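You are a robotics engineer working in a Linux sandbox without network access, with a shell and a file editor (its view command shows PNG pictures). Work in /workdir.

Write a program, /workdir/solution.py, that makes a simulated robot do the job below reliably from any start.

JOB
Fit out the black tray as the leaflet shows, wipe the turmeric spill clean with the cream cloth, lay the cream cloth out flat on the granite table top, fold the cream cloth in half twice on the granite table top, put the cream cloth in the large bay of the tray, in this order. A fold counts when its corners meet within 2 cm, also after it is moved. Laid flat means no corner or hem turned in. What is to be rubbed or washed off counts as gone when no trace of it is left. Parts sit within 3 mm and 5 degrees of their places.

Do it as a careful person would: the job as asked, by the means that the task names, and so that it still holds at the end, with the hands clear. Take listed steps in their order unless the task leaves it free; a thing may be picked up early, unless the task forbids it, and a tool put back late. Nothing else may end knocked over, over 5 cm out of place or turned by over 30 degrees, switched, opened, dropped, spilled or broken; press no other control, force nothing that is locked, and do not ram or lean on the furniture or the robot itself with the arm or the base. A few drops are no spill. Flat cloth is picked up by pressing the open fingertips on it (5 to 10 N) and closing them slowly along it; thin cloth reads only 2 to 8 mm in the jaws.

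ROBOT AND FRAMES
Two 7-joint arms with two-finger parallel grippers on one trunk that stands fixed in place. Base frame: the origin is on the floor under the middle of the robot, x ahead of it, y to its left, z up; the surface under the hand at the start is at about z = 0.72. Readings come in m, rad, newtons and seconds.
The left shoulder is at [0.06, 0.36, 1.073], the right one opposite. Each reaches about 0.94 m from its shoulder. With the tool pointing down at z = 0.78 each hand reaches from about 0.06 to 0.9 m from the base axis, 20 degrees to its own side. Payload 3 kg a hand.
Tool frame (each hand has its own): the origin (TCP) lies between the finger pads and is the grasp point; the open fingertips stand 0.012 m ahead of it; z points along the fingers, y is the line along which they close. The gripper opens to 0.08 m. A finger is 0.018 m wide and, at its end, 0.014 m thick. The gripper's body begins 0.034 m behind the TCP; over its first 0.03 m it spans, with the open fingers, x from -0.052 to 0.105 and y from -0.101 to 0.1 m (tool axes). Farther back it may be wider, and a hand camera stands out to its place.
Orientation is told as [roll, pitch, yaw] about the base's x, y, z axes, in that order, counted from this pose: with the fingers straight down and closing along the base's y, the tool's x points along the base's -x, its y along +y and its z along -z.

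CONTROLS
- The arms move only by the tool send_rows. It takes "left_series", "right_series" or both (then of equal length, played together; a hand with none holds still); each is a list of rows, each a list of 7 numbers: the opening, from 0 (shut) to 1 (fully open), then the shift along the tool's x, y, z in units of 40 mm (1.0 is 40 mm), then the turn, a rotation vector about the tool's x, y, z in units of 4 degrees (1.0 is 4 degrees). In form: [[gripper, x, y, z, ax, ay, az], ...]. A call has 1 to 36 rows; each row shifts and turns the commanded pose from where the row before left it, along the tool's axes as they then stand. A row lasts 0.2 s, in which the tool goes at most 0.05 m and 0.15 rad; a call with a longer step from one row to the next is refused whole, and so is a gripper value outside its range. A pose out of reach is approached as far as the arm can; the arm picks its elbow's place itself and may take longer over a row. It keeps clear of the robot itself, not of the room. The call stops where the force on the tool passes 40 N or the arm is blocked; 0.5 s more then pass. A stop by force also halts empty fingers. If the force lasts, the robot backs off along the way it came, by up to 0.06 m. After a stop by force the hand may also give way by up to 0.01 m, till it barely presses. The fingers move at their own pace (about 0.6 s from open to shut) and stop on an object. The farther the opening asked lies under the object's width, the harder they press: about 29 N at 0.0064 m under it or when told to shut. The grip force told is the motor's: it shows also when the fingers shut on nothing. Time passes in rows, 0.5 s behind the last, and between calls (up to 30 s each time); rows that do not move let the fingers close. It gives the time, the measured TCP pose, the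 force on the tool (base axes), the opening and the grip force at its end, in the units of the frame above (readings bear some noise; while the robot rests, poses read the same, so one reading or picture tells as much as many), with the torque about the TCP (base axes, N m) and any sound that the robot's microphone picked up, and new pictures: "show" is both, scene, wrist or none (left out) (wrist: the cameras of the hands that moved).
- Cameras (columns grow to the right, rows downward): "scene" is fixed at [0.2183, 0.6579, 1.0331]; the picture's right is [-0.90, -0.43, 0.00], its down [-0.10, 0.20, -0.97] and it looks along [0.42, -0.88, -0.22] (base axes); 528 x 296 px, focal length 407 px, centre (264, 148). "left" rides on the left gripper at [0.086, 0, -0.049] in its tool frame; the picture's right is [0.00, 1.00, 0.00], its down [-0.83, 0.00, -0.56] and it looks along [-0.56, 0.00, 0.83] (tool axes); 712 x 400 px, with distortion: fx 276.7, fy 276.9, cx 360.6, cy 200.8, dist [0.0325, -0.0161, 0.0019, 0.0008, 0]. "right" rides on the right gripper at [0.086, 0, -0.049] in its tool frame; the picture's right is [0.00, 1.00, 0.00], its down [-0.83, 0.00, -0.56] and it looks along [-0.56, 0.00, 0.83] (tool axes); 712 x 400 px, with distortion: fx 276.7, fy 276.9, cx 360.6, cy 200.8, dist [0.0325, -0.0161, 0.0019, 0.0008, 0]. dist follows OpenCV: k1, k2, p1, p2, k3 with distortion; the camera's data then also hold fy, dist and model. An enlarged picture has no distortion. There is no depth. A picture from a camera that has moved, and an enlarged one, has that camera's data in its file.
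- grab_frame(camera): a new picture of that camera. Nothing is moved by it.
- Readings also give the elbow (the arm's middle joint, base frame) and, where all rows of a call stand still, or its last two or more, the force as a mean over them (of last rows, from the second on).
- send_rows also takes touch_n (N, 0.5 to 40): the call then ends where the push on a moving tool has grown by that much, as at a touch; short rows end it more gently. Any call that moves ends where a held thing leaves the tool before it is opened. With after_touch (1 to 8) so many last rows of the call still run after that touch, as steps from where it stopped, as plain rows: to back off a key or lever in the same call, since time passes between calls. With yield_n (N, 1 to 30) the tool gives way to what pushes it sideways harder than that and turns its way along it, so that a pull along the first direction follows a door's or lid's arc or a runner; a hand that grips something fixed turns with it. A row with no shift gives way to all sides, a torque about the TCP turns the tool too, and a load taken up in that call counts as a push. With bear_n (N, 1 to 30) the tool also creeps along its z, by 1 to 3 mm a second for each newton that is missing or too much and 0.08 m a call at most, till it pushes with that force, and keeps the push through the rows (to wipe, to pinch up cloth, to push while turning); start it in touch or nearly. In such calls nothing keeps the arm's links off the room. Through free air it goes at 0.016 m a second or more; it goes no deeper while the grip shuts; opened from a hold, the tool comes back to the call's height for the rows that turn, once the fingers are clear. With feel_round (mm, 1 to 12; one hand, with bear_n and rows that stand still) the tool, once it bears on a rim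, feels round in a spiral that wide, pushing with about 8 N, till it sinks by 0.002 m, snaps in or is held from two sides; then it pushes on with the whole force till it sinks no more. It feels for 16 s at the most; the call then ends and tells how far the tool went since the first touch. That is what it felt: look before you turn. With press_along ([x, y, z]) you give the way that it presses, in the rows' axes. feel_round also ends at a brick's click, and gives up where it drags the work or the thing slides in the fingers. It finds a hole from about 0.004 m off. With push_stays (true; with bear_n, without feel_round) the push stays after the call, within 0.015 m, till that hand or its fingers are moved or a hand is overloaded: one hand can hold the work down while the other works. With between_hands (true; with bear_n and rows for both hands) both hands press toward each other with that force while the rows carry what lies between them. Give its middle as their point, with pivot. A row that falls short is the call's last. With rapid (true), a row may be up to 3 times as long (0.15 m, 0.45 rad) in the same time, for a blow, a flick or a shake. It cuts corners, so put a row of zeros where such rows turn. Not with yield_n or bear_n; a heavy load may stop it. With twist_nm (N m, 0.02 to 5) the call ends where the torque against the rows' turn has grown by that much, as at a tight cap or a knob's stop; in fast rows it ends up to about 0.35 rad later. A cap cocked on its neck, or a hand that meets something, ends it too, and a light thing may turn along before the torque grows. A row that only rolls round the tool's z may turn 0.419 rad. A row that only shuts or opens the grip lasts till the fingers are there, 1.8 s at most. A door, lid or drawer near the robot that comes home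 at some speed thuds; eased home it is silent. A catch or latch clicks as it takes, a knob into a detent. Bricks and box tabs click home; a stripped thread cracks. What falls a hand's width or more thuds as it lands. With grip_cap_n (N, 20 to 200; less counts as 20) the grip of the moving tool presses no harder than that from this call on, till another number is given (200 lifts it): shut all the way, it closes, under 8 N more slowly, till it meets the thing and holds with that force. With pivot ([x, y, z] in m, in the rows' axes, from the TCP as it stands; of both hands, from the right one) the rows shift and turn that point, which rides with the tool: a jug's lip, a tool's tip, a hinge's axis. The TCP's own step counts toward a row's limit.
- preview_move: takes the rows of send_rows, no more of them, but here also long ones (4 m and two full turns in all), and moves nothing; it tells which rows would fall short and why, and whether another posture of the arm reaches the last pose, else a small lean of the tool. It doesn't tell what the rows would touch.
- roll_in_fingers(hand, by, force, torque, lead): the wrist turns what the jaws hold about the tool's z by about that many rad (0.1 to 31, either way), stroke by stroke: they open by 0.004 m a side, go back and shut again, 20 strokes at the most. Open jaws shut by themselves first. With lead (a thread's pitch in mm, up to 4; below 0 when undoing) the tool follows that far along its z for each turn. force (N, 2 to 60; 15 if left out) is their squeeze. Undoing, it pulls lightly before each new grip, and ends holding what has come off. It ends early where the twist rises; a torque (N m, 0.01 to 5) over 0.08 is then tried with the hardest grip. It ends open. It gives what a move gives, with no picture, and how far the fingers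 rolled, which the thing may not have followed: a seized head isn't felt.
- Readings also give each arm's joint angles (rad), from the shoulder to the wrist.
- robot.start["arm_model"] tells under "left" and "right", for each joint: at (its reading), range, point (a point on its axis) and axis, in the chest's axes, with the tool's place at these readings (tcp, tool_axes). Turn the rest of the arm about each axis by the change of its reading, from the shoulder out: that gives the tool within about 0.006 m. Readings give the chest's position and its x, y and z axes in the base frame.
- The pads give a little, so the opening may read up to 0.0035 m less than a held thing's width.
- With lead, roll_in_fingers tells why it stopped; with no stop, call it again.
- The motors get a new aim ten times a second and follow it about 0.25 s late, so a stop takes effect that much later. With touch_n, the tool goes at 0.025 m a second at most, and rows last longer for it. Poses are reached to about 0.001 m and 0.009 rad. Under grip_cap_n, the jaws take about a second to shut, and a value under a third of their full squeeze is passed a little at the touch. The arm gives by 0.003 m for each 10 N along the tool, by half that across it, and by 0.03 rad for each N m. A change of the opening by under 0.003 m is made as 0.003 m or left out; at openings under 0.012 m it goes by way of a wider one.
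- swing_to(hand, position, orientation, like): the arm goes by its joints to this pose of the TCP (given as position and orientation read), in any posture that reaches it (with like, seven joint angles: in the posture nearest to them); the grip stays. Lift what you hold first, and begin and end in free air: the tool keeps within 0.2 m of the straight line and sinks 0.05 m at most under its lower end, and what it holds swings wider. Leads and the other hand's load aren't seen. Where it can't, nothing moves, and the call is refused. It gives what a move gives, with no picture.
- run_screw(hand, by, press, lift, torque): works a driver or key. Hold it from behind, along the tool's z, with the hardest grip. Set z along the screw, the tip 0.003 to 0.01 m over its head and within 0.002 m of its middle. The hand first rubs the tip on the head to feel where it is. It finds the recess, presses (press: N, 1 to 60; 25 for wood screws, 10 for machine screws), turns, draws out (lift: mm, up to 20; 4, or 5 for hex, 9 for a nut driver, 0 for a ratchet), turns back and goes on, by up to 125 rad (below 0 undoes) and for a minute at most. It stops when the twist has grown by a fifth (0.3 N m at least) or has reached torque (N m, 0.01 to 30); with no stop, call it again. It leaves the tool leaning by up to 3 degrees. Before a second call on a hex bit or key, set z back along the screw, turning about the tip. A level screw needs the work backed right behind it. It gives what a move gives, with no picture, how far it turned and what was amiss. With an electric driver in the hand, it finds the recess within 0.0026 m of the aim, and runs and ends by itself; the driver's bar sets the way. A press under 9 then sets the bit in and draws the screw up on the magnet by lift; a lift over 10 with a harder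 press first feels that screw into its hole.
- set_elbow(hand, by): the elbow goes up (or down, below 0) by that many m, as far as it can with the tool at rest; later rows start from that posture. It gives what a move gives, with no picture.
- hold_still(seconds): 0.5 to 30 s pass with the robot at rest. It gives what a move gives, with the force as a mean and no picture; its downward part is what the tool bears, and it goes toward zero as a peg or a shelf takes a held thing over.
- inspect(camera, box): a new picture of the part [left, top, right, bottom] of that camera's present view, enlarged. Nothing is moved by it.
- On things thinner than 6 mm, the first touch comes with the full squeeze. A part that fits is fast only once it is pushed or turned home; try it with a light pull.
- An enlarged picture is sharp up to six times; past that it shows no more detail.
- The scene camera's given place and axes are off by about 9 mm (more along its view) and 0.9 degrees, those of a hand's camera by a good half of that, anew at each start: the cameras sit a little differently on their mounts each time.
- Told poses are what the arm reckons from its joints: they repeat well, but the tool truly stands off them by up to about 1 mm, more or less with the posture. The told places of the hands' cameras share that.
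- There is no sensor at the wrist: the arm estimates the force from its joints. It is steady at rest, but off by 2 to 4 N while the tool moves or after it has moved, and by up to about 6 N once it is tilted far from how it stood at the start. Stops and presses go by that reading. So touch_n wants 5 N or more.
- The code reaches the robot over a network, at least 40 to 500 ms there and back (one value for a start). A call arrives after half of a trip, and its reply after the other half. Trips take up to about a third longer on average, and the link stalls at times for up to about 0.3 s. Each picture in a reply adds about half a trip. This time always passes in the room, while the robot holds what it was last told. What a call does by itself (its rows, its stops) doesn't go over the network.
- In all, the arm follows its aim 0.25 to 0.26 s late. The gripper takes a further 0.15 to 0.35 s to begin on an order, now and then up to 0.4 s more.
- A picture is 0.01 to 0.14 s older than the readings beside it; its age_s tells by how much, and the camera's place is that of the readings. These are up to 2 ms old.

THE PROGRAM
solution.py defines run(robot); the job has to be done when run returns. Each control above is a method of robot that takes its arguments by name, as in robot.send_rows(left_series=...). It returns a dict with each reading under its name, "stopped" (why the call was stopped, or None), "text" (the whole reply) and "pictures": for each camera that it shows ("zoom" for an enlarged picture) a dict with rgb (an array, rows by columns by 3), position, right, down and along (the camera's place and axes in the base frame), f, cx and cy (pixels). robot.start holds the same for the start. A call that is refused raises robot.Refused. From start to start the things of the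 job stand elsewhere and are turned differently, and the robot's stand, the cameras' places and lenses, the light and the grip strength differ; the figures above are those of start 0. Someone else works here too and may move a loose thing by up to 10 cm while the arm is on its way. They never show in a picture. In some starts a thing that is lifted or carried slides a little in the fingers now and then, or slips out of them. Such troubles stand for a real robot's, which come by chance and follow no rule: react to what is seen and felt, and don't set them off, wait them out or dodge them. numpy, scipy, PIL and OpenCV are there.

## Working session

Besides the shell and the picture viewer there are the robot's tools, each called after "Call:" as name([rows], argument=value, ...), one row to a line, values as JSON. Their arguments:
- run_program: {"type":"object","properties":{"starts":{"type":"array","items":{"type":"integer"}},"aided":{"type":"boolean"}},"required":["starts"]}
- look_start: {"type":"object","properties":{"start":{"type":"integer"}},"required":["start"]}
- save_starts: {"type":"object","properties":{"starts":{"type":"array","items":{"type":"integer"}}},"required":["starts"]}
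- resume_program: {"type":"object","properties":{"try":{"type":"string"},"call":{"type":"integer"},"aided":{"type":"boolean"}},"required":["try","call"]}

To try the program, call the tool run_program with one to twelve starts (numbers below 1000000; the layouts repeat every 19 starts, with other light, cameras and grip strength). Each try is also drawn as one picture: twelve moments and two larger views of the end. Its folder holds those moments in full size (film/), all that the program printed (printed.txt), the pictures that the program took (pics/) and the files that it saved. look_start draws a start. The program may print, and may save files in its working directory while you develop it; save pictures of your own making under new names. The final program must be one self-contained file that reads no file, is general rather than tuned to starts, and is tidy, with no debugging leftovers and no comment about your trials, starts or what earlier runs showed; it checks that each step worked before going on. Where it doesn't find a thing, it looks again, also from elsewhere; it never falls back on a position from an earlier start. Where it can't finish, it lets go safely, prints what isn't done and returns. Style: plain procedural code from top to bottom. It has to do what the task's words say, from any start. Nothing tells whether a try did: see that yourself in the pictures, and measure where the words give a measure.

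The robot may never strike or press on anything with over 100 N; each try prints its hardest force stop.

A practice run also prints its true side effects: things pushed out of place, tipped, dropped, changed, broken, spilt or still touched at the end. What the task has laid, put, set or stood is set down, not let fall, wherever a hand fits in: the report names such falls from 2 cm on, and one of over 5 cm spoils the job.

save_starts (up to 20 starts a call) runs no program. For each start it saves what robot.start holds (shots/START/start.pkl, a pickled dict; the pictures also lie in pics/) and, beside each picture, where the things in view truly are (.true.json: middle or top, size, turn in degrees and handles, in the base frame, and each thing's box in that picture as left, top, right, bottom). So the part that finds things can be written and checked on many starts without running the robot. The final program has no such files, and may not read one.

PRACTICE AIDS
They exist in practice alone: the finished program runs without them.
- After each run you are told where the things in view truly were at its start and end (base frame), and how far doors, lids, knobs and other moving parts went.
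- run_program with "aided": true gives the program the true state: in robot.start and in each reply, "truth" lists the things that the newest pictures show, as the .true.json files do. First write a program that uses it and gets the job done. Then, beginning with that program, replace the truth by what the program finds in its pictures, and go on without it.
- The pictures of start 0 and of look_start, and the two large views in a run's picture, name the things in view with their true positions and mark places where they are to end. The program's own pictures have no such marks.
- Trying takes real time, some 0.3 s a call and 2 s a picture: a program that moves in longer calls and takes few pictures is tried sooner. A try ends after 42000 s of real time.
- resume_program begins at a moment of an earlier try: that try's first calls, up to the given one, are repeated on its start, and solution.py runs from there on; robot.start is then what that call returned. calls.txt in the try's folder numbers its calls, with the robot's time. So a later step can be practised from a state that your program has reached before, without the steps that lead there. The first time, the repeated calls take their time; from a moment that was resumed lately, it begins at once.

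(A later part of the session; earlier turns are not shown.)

```bash
cd /workdir; cat src/50_cloth.py; cat src/40_see.py
```

```text
# ---------------------------------------------------------------- handling the cloth

STROKE = TABLE + TIP + 0.005            # TCP height at which the fingertips catch a flap


def room():
    """The x of the leaflet's front and the y of the tray's left side."""
    front = placed(state["leaflet"], [(0, side * LEAFLET_HALF, 0) for side in (1, -1)])
    return front[:, 0].min(), placed(state["tray"], standing_box(TRAY_SIZE))[:, 1].max()


def has_room(point):
    """Whether the hands can work all round a point on the table."""
    front, tray_side = room()
    return 0.42 < point[0] < front - 0.2 and tray_side + 0.2 < point[1] < 0.4


def press_margin(hand, points):
    """How well a hand can press on all of some points; below zero it cannot."""
    spans = np.linalg.norm(np.array(points) - shoulder(hand)[:2], axis=1)
    return min(0.785 - spans.max(), 0.3 * (spans.min() - 0.33))


def best_hand(points):
    return max(HANDS, key=lambda hand: press_margin(hand, points))


def come_down(cloth, spots, height=TABLE + TIP + 0.006):
    """Lower hands to their spots (xy, axes, opening), unless the cloth has been moved."""
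    for hand, (_, _, width) in spots.items():
        state["grip"][hand] = width
    if not travel({hand: (at(xy, HOVER), axes) for hand, (xy, axes, _) in spots.items()}):
        return False
    return cloth_in_place(cloth, next(iter(spots))) and follow(
        {hand: [(at(xy, height), axes)] for hand, (xy, axes, _) in spots.items()}, 0.08, settle=1)


def within_reach(hand, point):
    home = shoulder(hand)[:2]
    return home + (point - home) * min(1, 0.775 / np.linalg.norm(point - home))


def slide_cloth(cloth, route, width=0.06, force=8):
    """Press two fingertips on the cloth and take it along a route of (xy, turn so far)."""
    hand = best_hand([xy for xy, _ in route])
    bearing = heading((route[0][0] + route[-1][0]) / 2 - shoulder(hand)[:2])
    axes = tool(bearing - SIDE[hand] * np.pi / 4 - route[-1][1] / 2)
    if not come_down(cloth, {hand: (route[0][0], axes, width)}):
        return False
    play({hand: [pose(hand)] * 5}, bear_n=force)
    height = pose(hand)[0][2]
    arrived = follow({hand: [(at(xy, height), spin(turn) @ axes) for xy, turn in route[1:]]},
                     speed=0.12, bear_n=force)
    state["cloth"] = pose(hand)[0][:2] + spin(route[-1][1])[:2, :2] @ (state["cloth"] - route[0][0])
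    return arrived


def shift_cloth(cloth, mark, goal, turn):
    """Slide the cloth so that a mark on it comes to a goal, or as near as one hand can."""
    start = cloth["centre"]
    if depth_in(cloth, start)[0] < 0.045:
        start = to_world(MAP, np.unravel_index(cloth["depth"].argmax(), MAP["shape"]))
    start = np.maximum(start, (0, room()[1] + 0.06))
    end = goal + spin(turn)[:2, :2] @ (start - mark)
    if press_margin(best_hand([start, end]), [start, end]) < 0:
        end = np.array([0.55, 0.05])
    home = shoulder(best_hand([start, end]))[:2]
    halfway = (start + end) / 2 - home
    halfway *= max(1, min(0.46 / np.linalg.norm(halfway), 1 + 0.4 * np.linalg.norm(end - start)))
    width = np.clip(2 * depth_in(cloth, start)[0] - 0.05, 0.0, 0.06)
    slide_cloth(cloth, [(start, 0), (home + halfway, turn / 2), (end, turn)], width)


def stroke_open(cloth, way, depth):
    """Sweep the fingertips outward under a turned-in corner."""
    fold = outermost(cloth["outline"], way, 0.012)
    start, end = fold - (depth + 0.005) * way, fold + 0.8 * depth * way
    hand = best_hand([start, end])
    yaw = easy_yaw(hand, fold, heading(way))
    if come_down(cloth, {hand: (start, tool(yaw), 0.004)}, STROKE):
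        move(hand, at(end, STROKE), speed=0.12)
        state["cloth"] = state["cloth"] + 0.5 * depth * way


def bar(stations, speed=0.2, **options):
    """Move both hands as the ends of a bar, through stations (middle, z, way, span, lean)."""
    return follow({hand: [(at(middle + SIDE[hand] * span / 2 * left_of(direction(way)), z),
                           tipped(tool(way - SIDE[hand] * np.pi / 2), direction(way), lean))
                          for middle, z, way, span, lean in stations] for hand in HANDS},
                  speed, **options)


def bar_now():
    left, right = (pose(hand)[0][:2] for hand in HANDS)
    return (left + right) / 2, heading(left - right) - np.pi / 2, np.linalg.norm(left - right)


def swing_cloth(cloth, goal, turn):
    """Slide and turn the open cloth with both hands, which leaves no ripples in it."""
    span, way = 0.22, -turn / 2
    spots = {hand: (cloth["centre"] + SIDE[hand] * span / 2 * left_of(direction(way)),
                    tool(way - SIDE[hand] * np.pi / 2), 0.04) for hand in HANDS}
    if (depth_in(cloth, [xy for xy, _, _ in spots.values()]).min() < 0.035
            or min(press_margin(hand, [spots[hand][0]]) for hand in HANDS) < 0):
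        shift_cloth(cloth, cloth["centre"], goal, turn)
    elif come_down(cloth, spots):
        play({hand: [pose(hand)] * 5 for hand in HANDS}, bear_n=8)
        bar([(cloth["centre"] + share * (goal - cloth["centre"]), pose("left")[0][2],
              way + share * turn, span, 0) for share in np.arange(1, 7) / 6], speed=0.12, bear_n=8)
        state["cloth"] = goal


def pinch_up(cloth, spots, height=TABLE + TIP + 0.006):
    """Pinch up the cloth with some hands at their spots (xy, axes, opening); all or none."""
    if not come_down(cloth, spots, height):
        return False
    width = max(map(opening, spots))
    play({hand: [pose(hand)] * 6 for hand in spots}, bear_n=8, grip_cap_n=200)
    for _ in range(3):
        if set_jaws(spots, 0.0, rows=int(max(map(opening, spots)) / 0.006) + 2, bear_n=8):
            break
    log("WIDTH", *map(opening, spots))
    if all(map(holds_cloth, spots)):
        follow({hand: [(pose(hand)[0] + 0.015 * UP, pose(hand)[1])] for hand in spots}, speed=0.06)
    log("WIDTH", *map(opening, spots))
    if all(map(holds_cloth, spots)):
        return True
    set_jaws(spots, width, rows=1)
    return False


def corner_spots(left, right, inset, aheads, width):
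    """Spots for pinching up the cloth beside two corners, so far ahead of each."""
    across = unit(left - right)
    return {hand: (corner - SIDE[hand] * inset * across - ahead * left_of(across),
                   tool(heading(-SIDE[hand] * across)), width)
            for hand, corner, ahead in zip(HANDS, (left, right), aheads)}


def lay_down():
    """Set down whatever the hands still hold of the cloth, drawing it out as it sinks."""
    holding = [hand for hand in HANDS if holds_cloth(hand)]
    if holding:
        x, _, z = pose(holding[0])[0]
        step = np.array([np.clip(room()[0] - 0.16 - x, 0, z - STROKE), 0, STROKE + 0.02 - z])
        follow({hand: [(pose(hand)[0] + step, pose(hand)[1])] for hand in holding}, speed=0.15)
        state["cloth"] = pose(holding[0])[0][:2] - step[:2] / 2
    set_jaws(HANDS, 0.05, rows=1)


def hang_and_drape():
    """Let the cloth hang open from both hands, then draw it out on the table, held hem first."""
    middle, way, span = bar_now()
    front, tray_side = room()
    top = np.array([min(0.75, front - 0.08), min(middle[1], max(0.09, tray_side + 0.29))])
    stations = [(middle + 0.08 * direction(way), TABLE + 0.16, way, span, 0)]
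    for back, height, lean in ((0.04, 0.36, 0), (0, 0.36, 0), (0.04, 0.325, 0), (0.12, 0.27, 0),
                               (0.31, 0.06, 0.5), (0.345, 0.04, 0.5), (0.345, 0.1, 0.25)):
        stations.append((top - (back, 0), TABLE + height, 0, span + 0.002, lean))
    if bar(stations[:3], settle=4) and bar(stations[3:-1], settle=1):
        set_jaws(HANDS, 0.05, rows=1)
        bar(stations[-1:], speed=0.12)
        state["cloth"] = top - (0.2, 0)
    else:
        lay_down()


# ---------------------------------------------------------------- wiping

def plan_wipe(cloth, low, high):
    """Where to press on the cloth and how to turn it, so that it stays clear of everything
    while that point goes over a box on the table."""
    front, tray_side = room()
    points = to_world(MAP, 7 * np.argwhere(cloth["depth"][::7, ::7] > 0.55 * cloth["depth"].max()))
    options = []
    for turn in np.linspace(-1.6, 1.6, 17):
        reach = (cloth["outline"][::6] - points[:, None]) @ spin(turn)[:2, :2].T
        excess = np.c_[high[0] + reach[..., 0].max(1) - front + 0.02,
                       (0.29, tray_side + 0.02) - low - reach.min(1)]
        costs = (5 * excess.clip(0).sum(1) + np.linalg.norm(points - cloth["centre"], axis=1)
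                 + 0.01 * abs(turn))
        options.append((costs.min(), points[costs.argmin()], turn))
    log("wipe plan", min(options, key=lambda option: option[0]), cloth["centre"], low, high)
    return min(options, key=lambda option: option[0])[1:]


def scrub(low, high):
    """Rub the cloth to and fro over a box on the table, then slide it off to the left."""
    xs = np.linspace(low[0], high[0], int((high[0] - low[0]) / 0.02) + 2)
    lanes = [np.array([x, y]) for x in xs for y in (high[1], low[1], high[1])]
    hand = "left" if press_margin("left", lanes) > 0 else best_hand(lanes)
    aside = within_reach(hand, np.array([0.56, high[1] + 0.17]))
    for _ in range(5):
        cloth = scan_cloth()
        press, turn = plan_wipe(cloth, low, high)
        if press_margin(hand, [press]) < 0:
            shift_cloth(cloth, press, (lanes[0] + aside) / 2, turn)
        elif slide_cloth(cloth, [(press, 0)] + [(xy, turn) for xy in lanes + [aside]], 0.03, 15):
            return
    raise RuntimeError("the cloth could not be rubbed over the spill")


def wipe_spill():
    for spot in ((0.58, room()[1] + 0.22), (0.6, 0.25), (0.6, -0.25), (0.42, 0.0)):
        stain = find_stain(look_down_on(spot), spot, (0.2, 0.3), 0.12)
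        if len(stain) > 100:
            break
    else:
        raise RuntimeError("the spill was not found")
    stain = stain[np.linalg.norm(stain - np.median(stain, axis=0), axis=1) < 0.12]
    spot, half = (stain.min(0) + stain.max(0)) / 2, np.ptp(stain, axis=0) / 2 + 0.04
    for _ in range(4):
        scrub(stain.min(0) - 0.015, stain.max(0) + 0.015)
        stain = find_stain(look_down_on(spot, 0.18), spot, half, 0.07)
        if not len(stain):
            return
    raise RuntimeError("traces of the spill are left")


# ---------------------------------------------------------------- laying the cloth flat

# Ways to pinch beside a hem's corners, taken in turn: how far in, how far ahead, what opening.
# The right corner is carried in the first fold, so its pinch mark is kept away from the hem.
PINCHES = ((0.016, (0.028, 0.045), 0.045), (0.02, (0.017, 0.017), 0.04),
           (0.02, (0.043, 0.043), 0.075), (0.035, (0.028, 0.028), 0.045))


def work_place():
    """Where the open cloth can be turned right round."""
    front, tray_side = room()
    return np.array([min(0.585, front - 0.26), max(0.1, tray_side + 0.3)])


def lies_flat(cloth, yaw, slack):
    """Whether the cloth shows four sharp corners, and sides of full length but for some slack."""
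    corners = corners_of(cloth, yaw)
    sides = np.linalg.norm(corners - np.roll(corners, -1, axis=0), axis=1)
    log("flat", np.round(1000 * (sides - np.tile(SHEET, 2))), (sides > 0.15).all() and np.round([1000 * bluntness(cloth, c) for c in corners]), corners.round(3).tolist())
    return ((sides > np.tile(SHEET, 2) - slack).all()
            and max(bluntness(cloth, corner) for corner in corners) < 0.0115)


def open_by_hem(cloth, yaw, ideal, steps, long_hem):
    """Take one step toward hanging the cloth by its best hem, given the steps taken since it
    last hung and whether a long hem is preferred; tells which step it was."""
    front, tray_side = room()
    corners = corners_of(cloth, yaw)
    lacks = [shortfall(cloth, corner) for corner in ideal]
    turns = [wrap(np.pi / 2 - heading(ideal[i - 1] - ideal[i])) for i in range(4)]
    right = min(range(4), key=lambda i: max(lacks[i - 1][0], lacks[i][0], 0.02)
                + 0.04 * (i % 2 != long_hem) + 0.002 * abs(turns[i]))
    hem, turn = (ideal[right - 1] + ideal[right]) / 2, turns[right]
    goal = np.array([min(0.47, front - 0.375), max(0.04, tray_side + 0.24)])
    depth, way = max(lacks[right - 1], lacks[right], key=lambda lack: lack[0])
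    wide_open = max(lack for lack, _ in lacks) < 0.1
    may_stroke = steps.count("stroke") < 2 and has_room(outermost(cloth["outline"], way, 0.012))
    pinch = PINCHES[steps.count("miss") % len(PINCHES)]
    if depth > 0.035 and may_stroke:
        stroke_open(cloth, way, min(depth + 0.01, 0.1))
        return "stroke"
    if abs(turn) > (0.35 if wide_open else 1.7):
        swing_cloth(cloth, work_place(), np.clip(turn, -1.75, 1.75))
    elif np.abs((hem - goal) * (1, 0.5)).max() > 0.025 or abs(turn) > 0.35:
        if wide_open:
            swing_cloth(cloth, goal + spin(turn)[:2, :2] @ (cloth["centre"] - hem), turn)
        else:
            shift_cloth(cloth, hem, goal, turn)
    elif pinch_up(cloth, corner_spots(*spread_apart(corners[right - 1], corners[right]), *pinch)):
        hang_and_drape()
        return "hang"
    else:
        return "miss"
    return "slide"


def spread_apart(left, right):
    """Two points, moved apart if need be so that there is room for both hands."""
    more = max(0, 0.16 - np.linalg.norm(left - right)) / 2 * unit(left - right)
    return left + more, right - more


def draw_out(cloth, crosswise):
    """Take one step toward letting a heap hang from its right end and drawing it out to the
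    left; tells which step it was."""
    tip, tray_side = loose_end(cloth), room()[1]
    if (press_margin("left", [tip]) < 0 or tip[1] < tray_side + 0.06
            or leaflet_gap(at(tip, TABLE)) < 0.08):
        shift_cloth(cloth, tip, work_place() - (0.05, 0.1), 0)
        return "slide"
    inward = inward_at(cloth, tip)
    spot = tip + (0.028 if crosswise else 0.038) * inward
    yaw = easy_yaw("left", spot, heading(inward if crosswise else left_of(inward)))
    if not pinch_up(cloth, {"left": (spot, tool(yaw), 0.045)}):
        return "miss"
    start = np.array([0.53, max(-0.06, tray_side + 0.13)])
    top, *down = [(at(start + y * OUTWARD, TABLE + z), tool())
                  for y, z in ((0, 0.47), (0.05, 0.42), (0.43, 0.07), (0.47, 0.035))]
    if follow({"left": [(at(spot, TABLE + 0.2), tool(yaw)), top]}, settle=5):
        peek("hung")
        follow({"left": down})
    lay_down()
    state["cloth"] = start + 0.28 * OUTWARD
    return "hang"


def lay_flat():
    """Open the cloth out, its length across the robot's front; gives its outline."""
    steps, hangs = [], 0
    for _ in range(70):
        cloth = scan_cloth()
        yaw, ideal = fit_sheet(cloth)
        turn = wrap(np.pi / 2 - yaw - 0.3, np.pi) + 0.3
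        log("sheet", cloth["centre"], round(yaw, 2), np.array([shortfall(cloth, c)[0] for c in ideal]), round(cloth["cover"], 2), hangs, *steps)
        # Ripples that are left from laying it down smooth out as the cloth is swung round.
        if lies_flat(cloth, yaw, 0.05 if not steps and abs(turn) > 1 else 0.018):
            if np.abs((cloth["centre"] - work_place()) * (1, 0.6)).max() < 0.025 and abs(turn) < 0.18:
                return cloth
            swing_cloth(cloth, work_place(), turn)
        elif cloth["cover"] < 0.4 or len(steps) > 9:
            steps.append(draw_out(cloth, steps.count("miss") % 2))
        else:
            steps.append(open_by_hem(cloth, yaw, ideal, steps, long_hem=hangs % 5 > 2))
        if "hang" in steps:
            steps, hangs = [], hangs + 1
    raise RuntimeError("the cloth would not lie flat")


# ---------------------------------------------------------------- seeing cloth, spill and edge

SHEET = np.array([0.354, 0.279])        # the cloth, laid out
CLOTH_TOP = TABLE + 0.003
MAP = make_grid((0.58, 0.05), (0.39, 0.81), 0.0015)
OUTWARD = np.array([0.0, 1.0])          # over the table's left edge, the only one with room
CORNER_SIGNS = np.array([[1, 1], [-1, 1], [-1, -1], [1, -1]])


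def warmth(rgb):
    """Cream, red and turmeric are warm; the granite, its shadows and its glare are not."""
    return rgb[..., 0] - rgb[..., 2]


def is_warm(rgb):
    return warmth(rgb) > 0.07 + 0.04 * rgb[..., 2]


def cloth_cells(view):
    """Which cells of the map a view shows as cloth, which as its red band, and which at all."""
    bare = {**view, "rgb": np.where(leaflet_shade(view, 0.004)[..., None], np.float32(1), view["rgb"])}
    rgb, seen = top_view(bare, MAP, CLOTH_TOP)
    red = coloured(rgb, "red") & seen
    rgb = blur(rgb, 0.8)
    warm = seen & is_warm(rgb)
    sure = morph(red | warm & (rgb[..., 2] > 1.35) & (warmth(rgb) > 0.19), cv2.MORPH_OPEN, 1)
    return warm & morph(sure, cv2.MORPH_DILATE, 5), red, seen


def largest_sheet(cells):
    """The largest patch of cloth, with its black stripes filled in."""
    patches = blobs(morph(morph(cells, cv2.MORPH_CLOSE, 10), cv2.MORPH_OPEN, 1), 2000)
    return ndimage.binary_fill_holes(patches[0]) if patches else None


def middle_of(cells):
    points = to_world(MAP, np.argwhere(cells))
    return (points.min(0) + points.max(0)) / 2


def note_cloth(views):
    mask = largest_sheet(np.any([cloth_cells(view)[0] for view in views], axis=0))
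    state["cloth"] = None if mask is None else middle_of(mask)


def look_down_on(spot, height=0.32):
    """A picture from above a spot on the table, by the hand on that side."""
    hand = "left" if spot[1] > 0.0 else "right"
    position, axes = at(spot, TABLE + height), tool(0, 0.3)
    position[0] = np.clip(position[0], 0.4, state["leaflet"][0][0] - 0.06)
    while not reachable(hand, position, axes) and position[0] > 0.4:
        position[:2] += 0.01 * unit(shoulder(hand)[:2] - position[:2])
    unwind()
    state["grip"][hand] = JAW
    travel({hand: (position, axes)})
    return look(hand)


def scan_cloth():
    """The cloth's outline, from as many views above it as it takes to see all of it."""
    places = [(0.55, 0.25), (0.55, -0.15), (0.5, 0.55), (0.7, 0.3), (0.55, -0.45)]
    spot, mask = state["cloth"], None
    found, red, seen = np.zeros((3, *MAP["shape"]), bool)
    for _ in range(5):
        news = cloth_cells(look_down_on(places.pop(0) if spot is None else spot))
        found, red, seen = [old | new & ~seen for old, new in zip((found, red, seen), news)]
        mask, spot = largest_sheet(found), None
        if mask is None:
            continue
        cuts = blobs(morph(mask, cv2.MORPH_DILATE, 3) & ~seen, 4)
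        if not cuts:
            break
        spot = middle_of(cuts[0])
    if mask is None:
        raise RuntimeError("the cloth was not found")
    state["cloth"] = middle_of(mask)
    return describe_cloth(mask, red)


def describe_cloth(mask, red):
    contour = max(cv2.findContours(mask.astype(np.uint8), cv2.RETR_EXTERNAL,
                                   cv2.CHAIN_APPROX_NONE)[0], key=len)
    inside, outside = (cv2.distanceTransform(cells.astype(np.uint8), cv2.DIST_L2, 5)
                       for cells in (mask, ~mask))
    return {"outline": to_world(MAP, contour[:, 0, ::-1]), "depth": (inside - outside) * MAP["step"],
            "centre": to_world(MAP, np.argwhere(mask).mean(0)),
            "cover": mask.sum() * MAP["step"] ** 2 / SHEET.prod(),
            "red": to_world(MAP, np.argwhere(red & mask))}


def depth_in(cloth, points):
    """How far points lie inside the cloth's outline."""
    cells = to_cells(MAP, np.reshape(points, (-1, 2)))
    return ndimage.map_coordinates(cloth["depth"], cells.T, order=1, mode="nearest")


def cloth_in_place(cloth, hand):
    """Whether a hand that hovers over the cloth still sees it where it was."""
    if np.linalg.norm(cloth["centre"] - state.pop("doubted", np.inf)) < 0.01:
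        return True                     # a tall heap only seems to have moved from close by
    view = look(hand)
    found, _, seen = cloth_cells(view)
    distance = np.linalg.norm(grid_points(MAP) - view["position"][:2], axis=2)
    slant = distance / (view["position"][2] - TABLE)
    gone = ~morph(found | ~seen, cv2.MORPH_DILATE, 8) & (cloth["depth"] > 0.002 + 0.004 * slant)
    come = found & (cloth["depth"] < -0.01 - 0.025 * slant) & (cloth["depth"] > -0.11)
    log("unmoved", [int(np.sum(c & (slant < 2.2))) for c in (gone, come)])
    if np.sum((gone | come) & (slant < 2.2)) * MAP["step"] ** 2 > 0.0005:
        state["doubted"] = cloth["centre"]
    return "doubted" not in state


def outermost(points, way, band=0.002):
    """The middle of those points that reach farthest in a direction."""
    reach = points @ unit(way)
    return points[reach > reach.max() - band].mean(0) + 0.002 * unit(way)


def corners_of(cloth, yaw):
    """The outline's four corners, anticlockwise from the one ahead and to the left of a yaw."""
    return np.array([outermost(cloth["outline"], way) for way in CORNER_SIGNS @ spin(yaw)[:2, :2].T])


def loose_end(cloth):
    """The outline's right end, leaving out the red band, which no corner is near."""
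    outline = cloth["outline"]
    plain = np.linalg.norm(outline[:, None] - cloth["red"][::5], axis=2).min(1, initial=0.02)
    return outermost(outline[plain == plain.max()], -OUTWARD, 0.012)


def inward_at(cloth, tip):
    """The way into the cloth from a tip of its outline."""
    ways = circle(0.04)[:, :2]
    return unit(depth_in(cloth, tip + ways).clip(0) @ ways)


def spot_corner(hand, corner, way):
    """Where a hand's camera now shows a corner that lay about there and points that way."""
    points = to_world(MAP, np.argwhere(cloth_cells(look(hand))[0]))
    points = points[np.linalg.norm(points - corner, axis=1) < 0.045]
    return outermost(points, way) if len(points) > 50 else corner


def spot_hem(hand, point, way):
    """How far out beyond a point a hand's camera shows the hem that faces that way."""
    points = point + grid_points(make_grid((0, 0), (0.03, 0.01), 0.0005)) @ [way, left_of(way)]
    warm = warmth(sample(look(hand), np.insert(points, 2, CLOTH_TOP, axis=2))[0]).mean(1)
    return 0.03 - 0.0005 * np.argmax(warm[::-1] > (warm[:20].mean() + 2 * warm[-1]) / 3)


def fit_sheet(cloth):
    """The yaw of the open sheet that best explains an outline, and where its corners would be."""
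    best, most = None, -np.inf
    for yaw in np.radians(np.arange(0, 180, 1.5)):
        axes = spin(yaw)[:2, :2]
        outline, red = cloth["outline"][::2] @ axes, cloth["red"][::66] @ axes
        for signs in CORNER_SIGNS:
            centre = signs * (np.percentile(outline * signs, 97, axis=0) - SHEET / 2)
            outside = (abs(outline - centre) - SHEET / 2).max(1)
            score = (np.exp(-(outside / 0.012) ** 2).sum() - 3 * np.sum(outside > 0.025)
                     + np.sum(abs(red[:, 1] - centre[1]) < 0.035))
            if score > most:
                best, most = (yaw, (centre + CORNER_SIGNS * SHEET / 2) @ axes.T), score
    return best


def shortfall(cloth, corner):
    """How far the outline stays back from where a corner should be, and the way out to it."""
    ways = circle(1.0, count=120)[:, :2]
    gaps = ways @ corner - (cloth["outline"] @ ways.T).max(0)
    return gaps.max(), ways[gaps.argmax()]


def bluntness(cloth, corner):
    """How far a corner falls short of the point where the hems beside it would meet."""
    first = np.linalg.norm(cloth["outline"] - corner, axis=1).argmin()
    outline = np.roll(cloth["outline"], -first, axis=0)
    normals, levels = [], []
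    for half in np.array_split(outline, 2):
        hem = half[abs(np.linalg.norm(half - corner, axis=1) - 0.06) < 0.03]
        normals.append(np.linalg.svd(hem - hem.mean(0))[2][1])
        levels.append(normals[-1] @ hem.mean(0))
    return -depth_in(cloth, np.linalg.lstsq(np.array(normals), levels, rcond=None)[0])[0]


def folded_yaw(cloth):
    """The direction from a folded cloth's open side to the red band on its first crease."""
    angle = np.radians(cv2.minAreaRect(cloth["outline"].astype(np.float32))[2])
    to_red = cloth["red"].sum(0) - len(cloth["red"]) * cloth["centre"]
    return max(angle + np.arange(4) * np.pi / 2, key=lambda yaw: direction(yaw) @ to_red)


def corner_spread(corners, index):
    """Look closely at one corner of a folded cloth: how far does the top layer's corner lie
    inside the outermost ones? Only the top layer shows its dark hem along both sides."""
    corner, step = corners[index], 0.0005
    ways = np.array([unit(corners[i] - corner) for i in (index - 1, index + 1)])
    points = corner + (np.moveaxis(np.indices((180, 180)), 0, -1) * step - 0.02) @ ways
    view = look_down_on(corner + (0.075, 0), 0.1)
    rgb = blur(sample(view, np.insert(points, 2, TABLE + 0.007, axis=2))[0], 0.8)
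    cloth = morph(morph(is_warm(rgb), cv2.MORPH_OPEN, 2), cv2.MORPH_CLOSE, 6)
    cloth = ndimage.binary_fill_holes(cloth)
    if not cloth[:60, :60].any():
        return np.inf
    light = np.log(rgb.mean(2) + 0.05)
    level = np.median(light[cloth])
    light = ndimage.grey_closing(np.where(cloth, light.clip(level - 0.6), level), 11)
    across, along = np.indices((141, 141)) - 70
    kernels = []
    for slope in np.linspace(-0.3, 0.3, 7):
        depth = np.where((along > 12) & (along < 64), across - slope * along, -1)
        hem, inner = (depth > 2) & (depth < 10), (depth > 13) & (depth < 22)
        kernels.append(inner / inner.sum() - hem / hem.sum())
    score = np.minimum(*[np.max([cv2.filter2D(light, -1, kernel) for kernel in side], axis=0)
                         for side in (kernels, np.swapaxes(kernels, 1, 2))])[:110, :110]
    peaks = (score == ndimage.maximum_filter(score, 11)) & (score > 0.7 * score.max())
    top = max(np.argwhere(peaks), key=sum, default=np.array(score.shape))
    near = np.argwhere(cloth[:top[0] + 30, :top[1] + 30])
    spread = np.linalg.norm(top - near.min(0, initial=180)) * step
    log("spread", index, top - near.min(0, initial=180), round(1000 * spread, 1), round(score[tuple(top - 1)], 2), round(score.max(), 2))
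    return spread


def find_stain(view, spot, half, faintest):
    """The points of bare table round a spot that are tinted with turmeric."""
    cloth = morph(morph(cloth_cells(view)[0], cv2.MORPH_CLOSE, 10), cv2.MORPH_DILATE, 10)
    points = np.dstack([grid_points(MAP), np.full(MAP["shape"], TABLE)])
    tray = placed(state["tray"], standing_box(TRAY_SIZE * [1, 1, 2], 0.012))
    clear = view["clear"] & ~leaflet_shade(view, 0.015) & ~silhouette(view, tray)
    rgb, seen = sample({**view, "clear": clear}, points)
    bare = morph(seen, cv2.MORPH_ERODE, 3) & ~cloth & (abs(points[..., :2] - spot) < half).all(2)
    tint = blur(warmth(rgb) / np.maximum(rgb.mean(2), 1), 1.5)
    stained = bare & (tint > np.median(tint[bare]) + faintest)
    log("stain", stained.sum(), bare.sum(), np.percentile(tint[bare], [0, 1, 50, 99, 99.9, 100]))
    return points[morph(stained, cv2.MORPH_OPEN, 1)][:, :2]


def find_table_edge():
    """The y of the table's left edge: only the top looks the same from two places."""
    grid = make_grid((0.47, 0.65), (0.08, 0.3), 0.001)
    edge, speckles = 0.6, []
    for x, back in ((0.45, 0.12), (0.51, 0.05), (0.47, 0.05), (0.51, 0.02), (0.46, 0.03)):
        travel({"left": (np.array([x, edge - back, TABLE + 0.17]), tool(0, 0.3))})
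        rgb, seen = top_view(look("left"), grid)
        ripple = np.gradient(blur(np.log(rgb.mean(2) + 0.01), 1), axis=0)
        speckles.append(ripple.clip(-0.02, 0.02) * seen)
        if len(speckles) > 1:
            a, b = speckles[-2:]
            likeness = (a * b).sum(0) / np.sqrt((a * a).sum(0) * (b * b).sum(0) + 1e-12)
            best = np.percentile(likeness, 90)
            before, edge = edge, to_world(grid, (0, np.cumsum(likeness - 0.4 * best).argmax() + 1))[1]
            log("edge", edge, best)
            if len(speckles) > 2 and abs(edge - before) < 0.01 and best > 0.25:
                return edge
    raise RuntimeError("the table's edge was not found")
```

```bash
cd /workdir; cat src/10_base.py; cat dev/wrap.py; cat dev/f2.py; cat dev/pa.py
```

```text
"""Fit out the tray, wipe up the spill, then spread, fold and stow the cloth."""

import contextlib
import itertools
import re

import cv2
import numpy as np
from scipy import ndimage
from scipy.optimize import least_squares
from scipy.spatial.transform import Rotation

HANDS = ("left", "right")
SIDE = {"left": 1.0, "right": -1.0}
OTHER = {"left": "right", "right": "left"}
TABLE = 0.72                # height of the table top
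TIP = 0.012                 # fingertips ahead of the TCP
JAW = 0.08                  # full opening
TRAVEL = TABLE + 0.16       # TCP height that clears everything but the leaflet
HOVER = TABLE + 0.075       # TCP height that clears the cloth
UP = np.array([0.0, 0.0, 1.0])

state = {}                  # the robot, its last reading and what has been seen so far


# ---------------------------------------------------------------- geometry

def unit(vector):
    vector = np.asarray(vector, float)
    return vector / max(np.linalg.norm(vector), 1e-9)


def heading(vector):
    return float(np.arctan2(vector[1], vector[0]))


def direction(angle):
    return np.array([np.cos(angle), np.sin(angle)])


def left_of(vector):
    return np.array([-vector[1], vector[0]])


def wrap(angle, period=2 * np.pi):
    return (angle + period / 2) % period - period / 2


def at(xy, z):
    return np.array([xy[0], xy[1], z], float)


def spin(yaw):
    return Rotation.from_euler("z", yaw).as_matrix()


def tool(yaw=0.0, lean=0.0):
    """Tool axes: fingers down, leant so that the camera rises, then turned by yaw."""
    return spin(yaw) @ Rotation.from_euler("y", lean).as_matrix() @ np.diag([-1.0, 1.0, -1.0])


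def tipped(axes, way, angle):
    """Tool axes with the wrist tipped over toward a direction on the table."""
    return Rotation.from_rotvec(angle * at(left_of(way), 0)).as_matrix() @ axes


def tips_at(point, axes):
    """The pose that brings the middle of the fingertips to a point."""
    return point - TIP * axes[:, 2], axes


def tool_yaw(axes):
    return heading(axes[:, 1]) - np.pi / 2


def shoulder(hand):
    return np.array([0.06, 0.36 * SIDE[hand], 1.073])


def wrist_twist(hand, position, yaw):
    """How far the last joint stands from the middle of its range."""
    return wrap(yaw - heading(at(position, 0) - shoulder(hand)) + SIDE[hand] * np.pi / 4)


def reachable(hand, position, axes):
    to_flange = position - 0.207 * axes[:, 2] - shoulder(hand)
    along = to_flange @ axes[:, 2]
    across = np.linalg.norm(to_flange - along * axes[:, 2])
    stretch = np.hypot(along, across - 0.088)
    return 0.2 < stretch < 0.705 and abs(wrist_twist(hand, position, tool_yaw(axes))) < 2.55


def easy_yaw(hand, position, yaw):
    """Of a yaw and its opposite, the one that is easier on the wrist."""
    return min((yaw, yaw + np.pi), key=lambda y: abs(wrist_twist(hand, position, y)))


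# ---------------------------------------------------------------- motion

def pose(hand):
    reading = state["reading"]
    turn = Rotation.from_euler("xyz", reading[hand + "_orientation"]).as_matrix()
    return np.array(reading[hand + "_position"], float), turn @ tool()


def opening(hand):
    return state["reading"][hand + "_grip_width"]


def holds_cloth(hand):
    return 0.001 < opening(hand) < 0.016


def make_rows(hand, track):
    position, axes = pose(hand)
    rows = []
    for point in track:
        if len(point) > 2:
            state["grip"][hand] = point[2]
        shift = axes.T @ (point[0] - position) / 0.04
        turn = np.degrees(Rotation.from_matrix(axes.T @ point[1]).as_rotvec()) / 4
        grip = float(np.clip(state["grip"][hand] / JAW, 0, 1))
        rows.append([grip] + shift.tolist() + turn.tolist())
        position, axes = point[:2]
    return rows


def play(tracks, **options):
    """Take each hand through its list of (position, axes[, opening]), one pose a row."""
    while all(tracks.values()):
        series = {hand + "_series": make_rows(hand, track[:36]) for hand, track in tracks.items()}
        reading = state["reading"] = state["robot"].send_rows(**series, **options)
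        done = 36
        if slip := re.search(r"row (\d+).*held thing left", reading["stopped"] or ""):
            # A pleat that only settles in the jaws stops the call too; then the rest is played.
            state["reading"] = state["robot"].hold_still(seconds=0.5)
            if not all(holds_cloth(hand) for hand in tracks if state["grip"][hand] == 0):
                return False
            done = min(reversed(range(int(slip[1]))), key=lambda row: sum(
                np.linalg.norm(track[row][0] - pose(hand)[0]) for hand, track in tracks.items()))
        elif reading["stopped"] or "out of reach" in reading["text"]:
            return False
        tracks = {hand: track[done:] for hand, track in tracks.items()}
    return True


def between(hand, start, goal, shares):
    """Poses on the straight way between two poses; the wrist turns within its range."""
    yaws = [tool_yaw(axes) for _, axes in (start, goal)]
    bearings = [heading(position - shoulder(hand)) for position, _ in (start, goal)]
    turn = (wrist_twist(hand, goal[0], yaws[1]) + bearings[1]
            - wrist_twist(hand, start[0], yaws[0]) - bearings[0])
    tilt = Rotation.from_matrix((spin(turn) @ start[1]).T @ goal[1]).as_rotvec()
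    poses = [(start[0] + share * (goal[0] - start[0]),
              spin(share * turn) @ start[1] @ Rotation.from_rotvec(share * tilt).as_matrix())
             for share in shares]
    return poses, abs(turn) + np.linalg.norm(tilt)


def follow(paths, speed=0.2, settle=0, **options):
    """Take the hands together through equally many waypoints (position, axes)."""
    tracks = {hand: [pose(hand)] for hand in paths}
    for goals in zip(*paths.values()):
        count = 1
        for hand, goal in zip(paths, goals):
            start = tracks[hand][-1]
            count = max(count, np.linalg.norm(goal[0] - start[0]) / (0.2 * speed),
                        between(hand, start, goal, [])[1] / 0.14)
        count = int(np.ceil(count))
        for hand, goal in zip(paths, goals):
            shares = np.arange(1, count + 1) / count
            tracks[hand] += between(hand, tracks[hand][-1], goal, shares)[0]
    return play({hand: track[1:] + track[-1:] * settle for hand, track in tracks.items()},
                **options)


def move(hand, position, axes=None, speed=0.2, **options):
    axes = pose(hand)[1] if axes is None else axes
    return follow({hand: [(np.asarray(position, float), axes)]}, speed, **options)


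def rise(hand, height, speed=0.2, slack=0.005):
    position = pose(hand)[0]
    if position[2] < height - slack:
        move(hand, at(position, height), speed=speed)


def set_jaws(hands, width, rows=3, **options):
    """Change the opening evenly over some rows, with the hands at rest."""
    tracks = {}
    for hand in hands:
        widths = np.linspace(opening(hand), width, rows + 1)[1:].tolist() + [width] * 2
        tracks[hand] = [(*pose(hand), w) for w in widths]
    return play(tracks, **options)


# ---------------------------------------------------------------- cameras

def make_view(picture, mount, grey):
    """A picture with its corrected camera; colours are scaled so that the granite reads 1."""
    axes = np.array([picture["right"], picture["down"], picture["along"]], float).T
    matrix = np.array([[picture["f"], 0, picture["cx"]],
                       [0, picture.get("fy", picture["f"]), picture["cy"]], [0, 0, 1.0]])
    return {"rgb": (picture["rgb"] / grey).astype(np.float32),
            "position": np.array(picture["position"], float) + axes @ mount[:3],
            "axes": axes @ Rotation.from_rotvec(mount[3:6]).as_matrix(),
            "matrix": matrix, "dist": np.array(picture.get("dist", np.zeros(5)), float)}


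def hand_view(hand, picture):
    view = make_view(picture, state["mount"][hand], state["grey"][hand])
    position, axes = pose(OTHER[hand])
    body = position + box_corners((-0.055, -0.105, -0.2), (0.11, 0.105, -0.03)) @ axes.T
    view["clear"] = ~(finger_shade(view, "left") | finger_shade(view, "right")
                      | silhouette(view, body))
    return view


def look(hand):
    return hand_view(hand, state["robot"].grab_frame(camera=hand)["pictures"][hand])


def project(view, points):
    local = (np.asarray(points) - view["position"]) @ view["axes"]
    depth = np.maximum(local[..., 2], 1e-3)
    x, y = local[..., 0] / depth, local[..., 1] / depth
    square = np.minimum(x * x + y * y, 3.0)
    k1, k2, p1, p2 = view["dist"][:4]
    radial = 1 + k1 * square + k2 * square ** 2
    u, v = np.clip(x, -2, 2), np.clip(y, -2, 2)
    x = x * radial + 2 * p1 * u * v + p2 * (square + 2 * u * u)
    y = y * radial + p1 * (square + 2 * v * v) + 2 * p2 * u * v
    matrix = view["matrix"]
    return np.stack([x * matrix[0, 0] + matrix[0, 2], y * matrix[1, 1] + matrix[1, 2]], -1)


def cast(view, pixels, z):
    """Where the rays through some pixels meet the level z."""
    pixels = np.asarray(pixels, float).reshape(-1, 1, 2)
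    flat = cv2.undistortPoints(pixels, view["matrix"], view["dist"]).reshape(-1, 2)
    rays = np.c_[flat, np.ones(len(flat))] @ view["axes"].T
    reach = (z - view["position"][2]) / np.minimum(rays[:, 2], -1e-3)
    return view["position"] + rays * reach[:, None]


def make_grid(centre, half, step):
    """A map of part of the table: rows run along x, columns along y."""
    half = np.ones(2) * half
    return {"origin": np.asarray(centre[:2], float) - half, "step": step,
            "shape": tuple(np.round(2 * half / step).astype(int) + 1)}


def to_world(grid, cells):
    return grid["origin"] + np.asarray(cells, float) * grid["step"]


def to_cells(grid, points):
    return (np.asarray(points, float)[..., :2] - grid["origin"]) / grid["step"]


def grid_points(grid):
    return to_world(grid, np.moveaxis(np.indices(grid["shape"]), 0, -1))


def sample(view, points):
    """The colours at an array of world points, and which of these points are in sight."""
    pixels = project(view, points).astype(np.float32)
    clear = view.get("clear", np.ones(view["rgb"].shape[:2], bool)).astype(np.float32)
    seen = cv2.remap(clear, pixels, None, cv2.INTER_LINEAR) > 0.99
    return cv2.remap(view["rgb"], pixels, None, cv2.INTER_LINEAR), seen


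def top_view(view, grid, z=TABLE):
    return sample(view, np.dstack([grid_points(grid), np.full(grid["shape"], z)]))


def box_corners(low, high):
    return np.array([[x, y, z] for x in (low[0], high[0]) for y in (low[1], high[1])
                     for z in (low[2], high[2])])


def silhouette(view, corners):
    """The pixels covered by the convex body with these corners."""
    mask = np.zeros(view["rgb"].shape[:2], np.uint8)
    edges = np.linspace(corners[:, None], corners[None], 12).reshape(-1, 3)
    ahead = edges[(edges - view["position"]) @ view["axes"][:, 2] > 0.02]
    if len(ahead):
        pixels = np.clip(project(view, ahead), -20000, 20000).astype(np.int32)
        cv2.fillConvexPoly(mask, cv2.convexHull(pixels), 1)
    return mask > 0


def finger_shade(view, hand):
    """The pixels that a hand's own fingers cover."""
    position, axes = pose(hand)
    inner = opening(hand) / 2
    finger = np.vstack([box_corners((-0.011, inner - 0.001, -0.012), (0.011, inner + 0.017, 0.013)),
                        box_corners((-0.012, inner, -0.032), (0.012, inner + 0.028, -0.022))])
    return np.logical_or(*[silhouette(view, position + (finger * [1, side, 1]) @ axes.T)
                           for side in (1, -1)])


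def blobs(mask, least=1):
    """The connected patches of a mask with at least so many pixels, largest first."""
    labels, _ = ndimage.label(mask, np.ones((3, 3)))
    sizes = np.bincount(labels.ravel())[1:]
    return [labels == i + 1 for i in np.argsort(-sizes)[:12] if sizes[i] >= least]


def morph(mask, operation, radius):
    disc = cv2.getStructuringElement(cv2.MORPH_ELLIPSE, (2 * radius + 1, 2 * radius + 1))
    return cv2.morphologyEx(mask.astype(np.uint8), operation, disc) > 0


def blur(image, sigma):
    return cv2.GaussianBlur(image.astype(np.float32), (0, 0), sigma)


def match_speckle(views, grid):
    """Pixel pairs that show the same speck of granite in two views."""
    maps = []
    for view in views:
        rgb, seen = top_view(view, grid)
        grey = rgb.mean(2) / np.median(rgb[seen])
        maps.append((blur(grey, 1) - blur(grey, 5), seen))
    half, slack = 18, 24
    reach = half + slack
    pairs = []
    for row in range(reach, grid["shape"][0] - reach, 24):
        for column in range(reach, grid["shape"][1] - reach, 24):
            patch = np.s_[row - half:row + half + 1, column - half:column + half + 1]
            around = np.s_[row - reach:row + reach + 1, column - reach:column + reach + 1]
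            if not all(seen[patch].all() for _, seen in maps) or maps[0][0][patch].std() > 0.09:
                continue
            score = cv2.matchTemplate(maps[1][0][around], maps[0][0][patch], cv2.TM_CCOEFF_NORMED)
            i, j = np.unravel_index(score.argmax(), score.shape)
            if score[i, j] < 0.5 or min(i, j) == 0 or max(i, j) == 2 * slack:
                continue
            fine = [0.5 * (a - c) / (a - 2 * b + c - 1e-9)
                    for a, b, c in (score[i - 1:i + 2, j], score[i, j - 1:j + 2])]
            cells = [(row, column), (row + i - slack + fine[0], column + j - slack + fine[1])]
            pairs.append([project(view, at(to_world(grid, cell), TABLE))
                          for view, cell in zip(views, cells)])
    return np.array(pairs).reshape(-1, 2, 2)


def fit_mount(pictures, centre):
    """The shift and turn of a camera on its mount, and the granite's colour in it."""
    grid = make_grid(centre, 0.3, 0.001)
    views = [make_view(picture, np.zeros(6), 1.0) for picture in pictures]
    matches = {(a, b): match_speckle((views[a], views[b]), grid)
               for b in range(len(views)) for a in range(b)}
    matches = {key: pairs for key, pairs in matches.items() if len(pairs)}
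    if sum(len(pairs) for pairs in matches.values()) < 40:
        raise RuntimeError("the hand cameras show too little of the table to be calibrated")
    # Unknown are the mount, the table's height and the arm's own small error in each view.
    spread = np.array([0.005] * 3 + [0.007] * 3 + [0.001]
                      + ([0.0005] * 3 + [0.0015] * 3) * len(pictures))

    def misfit(guess):
        trial = [make_view({**picture, "rgb": np.zeros(3)}, guess[:6] + error, 1.0)
                 for picture, error in zip(pictures, guess[7:].reshape(-1, 6))]
        z = TABLE + guess[6]
        gaps = [(cast(trial[a], pairs[:, 0], z) - cast(trial[b], pairs[:, 1], z))[:, :2].ravel()
                for (a, b), pairs in matches.items()]
        return np.r_[weights * np.concatenate(gaps) / 0.0007, guess / spread], np.concatenate(gaps)

    guess, weights = np.zeros(len(spread)), 0.05
    for tolerance in (0.004, 0.002, 0.001, 0.0005, 0.0005):
        guess = least_squares(lambda g: misfit(g)[0], guess, x_scale=spread, max_nfev=4).x
        weights = 1 / (1 + (misfit(guess)[1] / tolerance) ** 2)
    guess[:3] -= guess[6] * views[0]["axes"][2]
    rgb, seen = top_view(views[0], make_grid((0.55, 0.0), (0.15, 0.45), 0.003))
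    colours = rgb[seen]
    level = colours.sum(1) / np.median(colours.sum(1))
    return guess[:6], np.median(colours[abs(level - 1) < 0.25], axis=0)


# ---- development wrapper ----
import pickle as _pk, time as _tm, traceback as _tb
_LOGF=[]; CAP=1300
def log(*a):
    if not _LOGF: _LOGF.append(open('log.txt','w'))
    with np.printoptions(precision=4,suppress=True,linewidth=200):
        print(*a,file=_LOGF[0],flush=True)
class _Spy:
    def __init__(s,robot):
        s._r=robot; s.start=robot.start; s.Refused=robot.Refused; s._f=open('calls.pkl','wb'); s.n=0; s.T={}; s.t0=_tm.time()
        s._keep('start',{},robot.start)
    def _keep(s,name,kw,r):
        d={k:v for k,v in r.items() if k!='pictures'}
        d['pictures']={c:{k:v for k,v in p.items() if k!='rgb'} for c,p in (r.get('pictures') or {}).items()}
        _pk.dump((name,kw,d),s._f); s._f.flush()
        for x in r.get('truth') or []: s.T[x['name']]=x
        if 'time' in r and name!='start':
            hs=[h for h in ('left','right') if h+'_series' in kw or kw.get('hand')==h]
            log('  #%d'%s.n,r['time'],name[:5],{k:v for k,v in kw.items() if 'series' not in k and k not in('position','orientation','like')} or '',*['%s %s %s F%s w%s'%(h[0].upper(),r[h+'_position'],r[h+'_orientation'],r[h+'_contact_force'],r[h+'_grip_width']) for h in hs],r['stopped'] or '',*[l for l in r['text'].split('\n') if not l.startswith(('time','left_','right_','chest','stopped')) and 'joints allow' not in l])
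        elif name!='start': log('  #%d'%s.n,name,kw.get('camera',''),*[(x['own_corners'],x['lies_open']) for x in r.get('truth') or [] if 'cloth' in x['name']],*['SPILL' for x in r.get('truth') or [] if 'spill' in x['name']])
    def __getattr__(s,name):
        f=getattr(s._r,name)
        def g(**kw):
            if state['reading'].get('time',0)-s.start.get('time',0)>CAP: raise SystemError('time cap')
            r=f(**kw); s.n+=1; s._keep(name,kw,r); return r
        return g
_run=run
def run(robot):
    spy=_Spy(robot)
    try: _run(spy)
    except Exception:
        log(_tb.format_exc()); print('EXC',_tb.format_exc().split('\n')[-2])
    finally: log('wall',_tm.time()-spy.t0)

def dump_state(tag=''):
    t=state['robot'].T.get('cream cloth')
    log('STAGE',tag,state['robot'].n,state['reading'].get('time'))
    if t: log('TRUTH',tag,t['own_corners'],t['lies_open'],t['top_z'])
    _pk.dump({k:v for k,v in state.items() if k not in ('robot','reading')},open('state_%s.pkl'%tag,'wb'))
def peek(tag):
    if state['robot'].T:
        state['robot'].grab_frame(camera='left'); t=state['robot'].T['cream cloth']; log('TRUTH',tag,t['own_corners'],t['lies_open'],t['top_z'])
def begin(robot):
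    state.clear()
    state.update(robot=robot, reading=robot.start, grip={hand: JAW for hand in HANDS}, mount={}, grey={}, tray=None, parts={}, seated=set(), fallen={})
# f2.py RUN... : second fold and stow, top pair against bottom pair
import re,glob,sys,itertools,numpy as np
def cs(l): return np.array(eval(l[l.index('[['):l.index(']]')+2]))*1000
def nums(l): return np.array([float(x) for x in re.findall(r'-?\d+\.?\d*',l[l.index('['):l.index(']')])])
R=[]
for g in sys.argv[1:]:
  for d in sorted(glob.glob('runs/'+g+'*')):
    q=None; r={}
    for l in open(d+'/log.txt'):
        if l.startswith('TRUTH flat'):
            F=cs(l); m=F.mean(0); q=[int(np.argmax((F[:,:2]-m[:2])@w)) for w in ((1,1),(-1,1),(-1,-1),(1,-1))]; r={}
        if q is None: continue
        if l.startswith('TRUTH fold1'): r['f1']=cs(l)[q]
        if l.startswith('size') and 'size' not in r: r['size']=nums(l)
        if l.startswith('spread 1') and 's1' not in r: r['s1']=nums(l)/2
        if l.startswith('spread 2') and 's2' not in r: r['s2']=nums(l)[::-1]/2
        if l.startswith('drawn'): r['dr']=float(l.split()[1])*1000
        if l.startswith('TRUTH fold2') and 'f2' not in r: r['f2']=cs(l)[q]
        if l.startswith('TRUTH stowed'): r['st']=cs(l)[q]
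    if 'f2' in r and 's2' in r: r['n']=d[5:].replace('start',''); r['q']=q; R.append(r)
if __name__=='__main__':
  for r in R:
    a=r['f2']; e=(a[0]+a[1]-a[2]-a[3])/2; s=r.get('st'); z=(s[0]+s[1]-s[2]-s[3])/2 if s is not None else np.zeros(3)
    print(r['n'],r['q'][0],'e %5.1f %5.1f'%tuple(e[:2]),'dw %3d'%(r['size'][2]-r['size'][0]),'ds %5.1f'%((r['s1'][0]-r['s2'][0])/2),'dr %.1f'%r['dr'],'dsy %5.1f'%((r['s1'][1]-r['s2'][1])/2),'stow d %5.1f %5.1f'%(z[1]-e[0],z[0]-e[1]) if s is not None else '')
# pa.py 'RUN_START ...' 'tag[+k] ...' W x0 y0 x1 y1 : pictures at the first occurrence of log tags
import sys,glob; sys.path.insert(0,'dev')
from load import *
from mont import mont
a=sys.argv; ims=[];L=[]; tags=a[2].split(); W=int(a[3]); x0,y0,x1,y1=map(int,a[4:8]) if len(a)>7 else (0,0,712,400)
for g in a[1].split():
    r=glob.glob('runs/'+g.replace('_','_start'))[0]; C=load(r,rgb=False); lines=open(r+'/log.txt').read().split('\n')
    grabs=[(i,int(l.split()[0][1:]),l.split()[2]) for i,l in enumerate(lines) if 'grab_frame' in l]
    for t in tags:
        m=re.match(r'([^+-]+)([+-]\d+)?$',t); key=m[1].replace('_',' '); off=int(m[2] or 0)
        i=[i for i,l in enumerate(lines) if l.startswith((key,'TRUTH '+key+' '))][0]
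        _,n,h=grabs[max(j for j,q in enumerate(grabs) if q[0]<i)+off]
        im=cv2.imread(C[n][2]['pictures'][h]['file'])[::-1,::-1][y0:y1,x0:x1]
        ims.append(cv2.resize(im,(W,W*im.shape[0]//im.shape[1]),interpolation=cv2.INTER_AREA)); L.append(g[-3:]+' '+t)
mont(ims,int(a[8]) if len(a)>8 else len(tags),'view/a.png',1,L)
```

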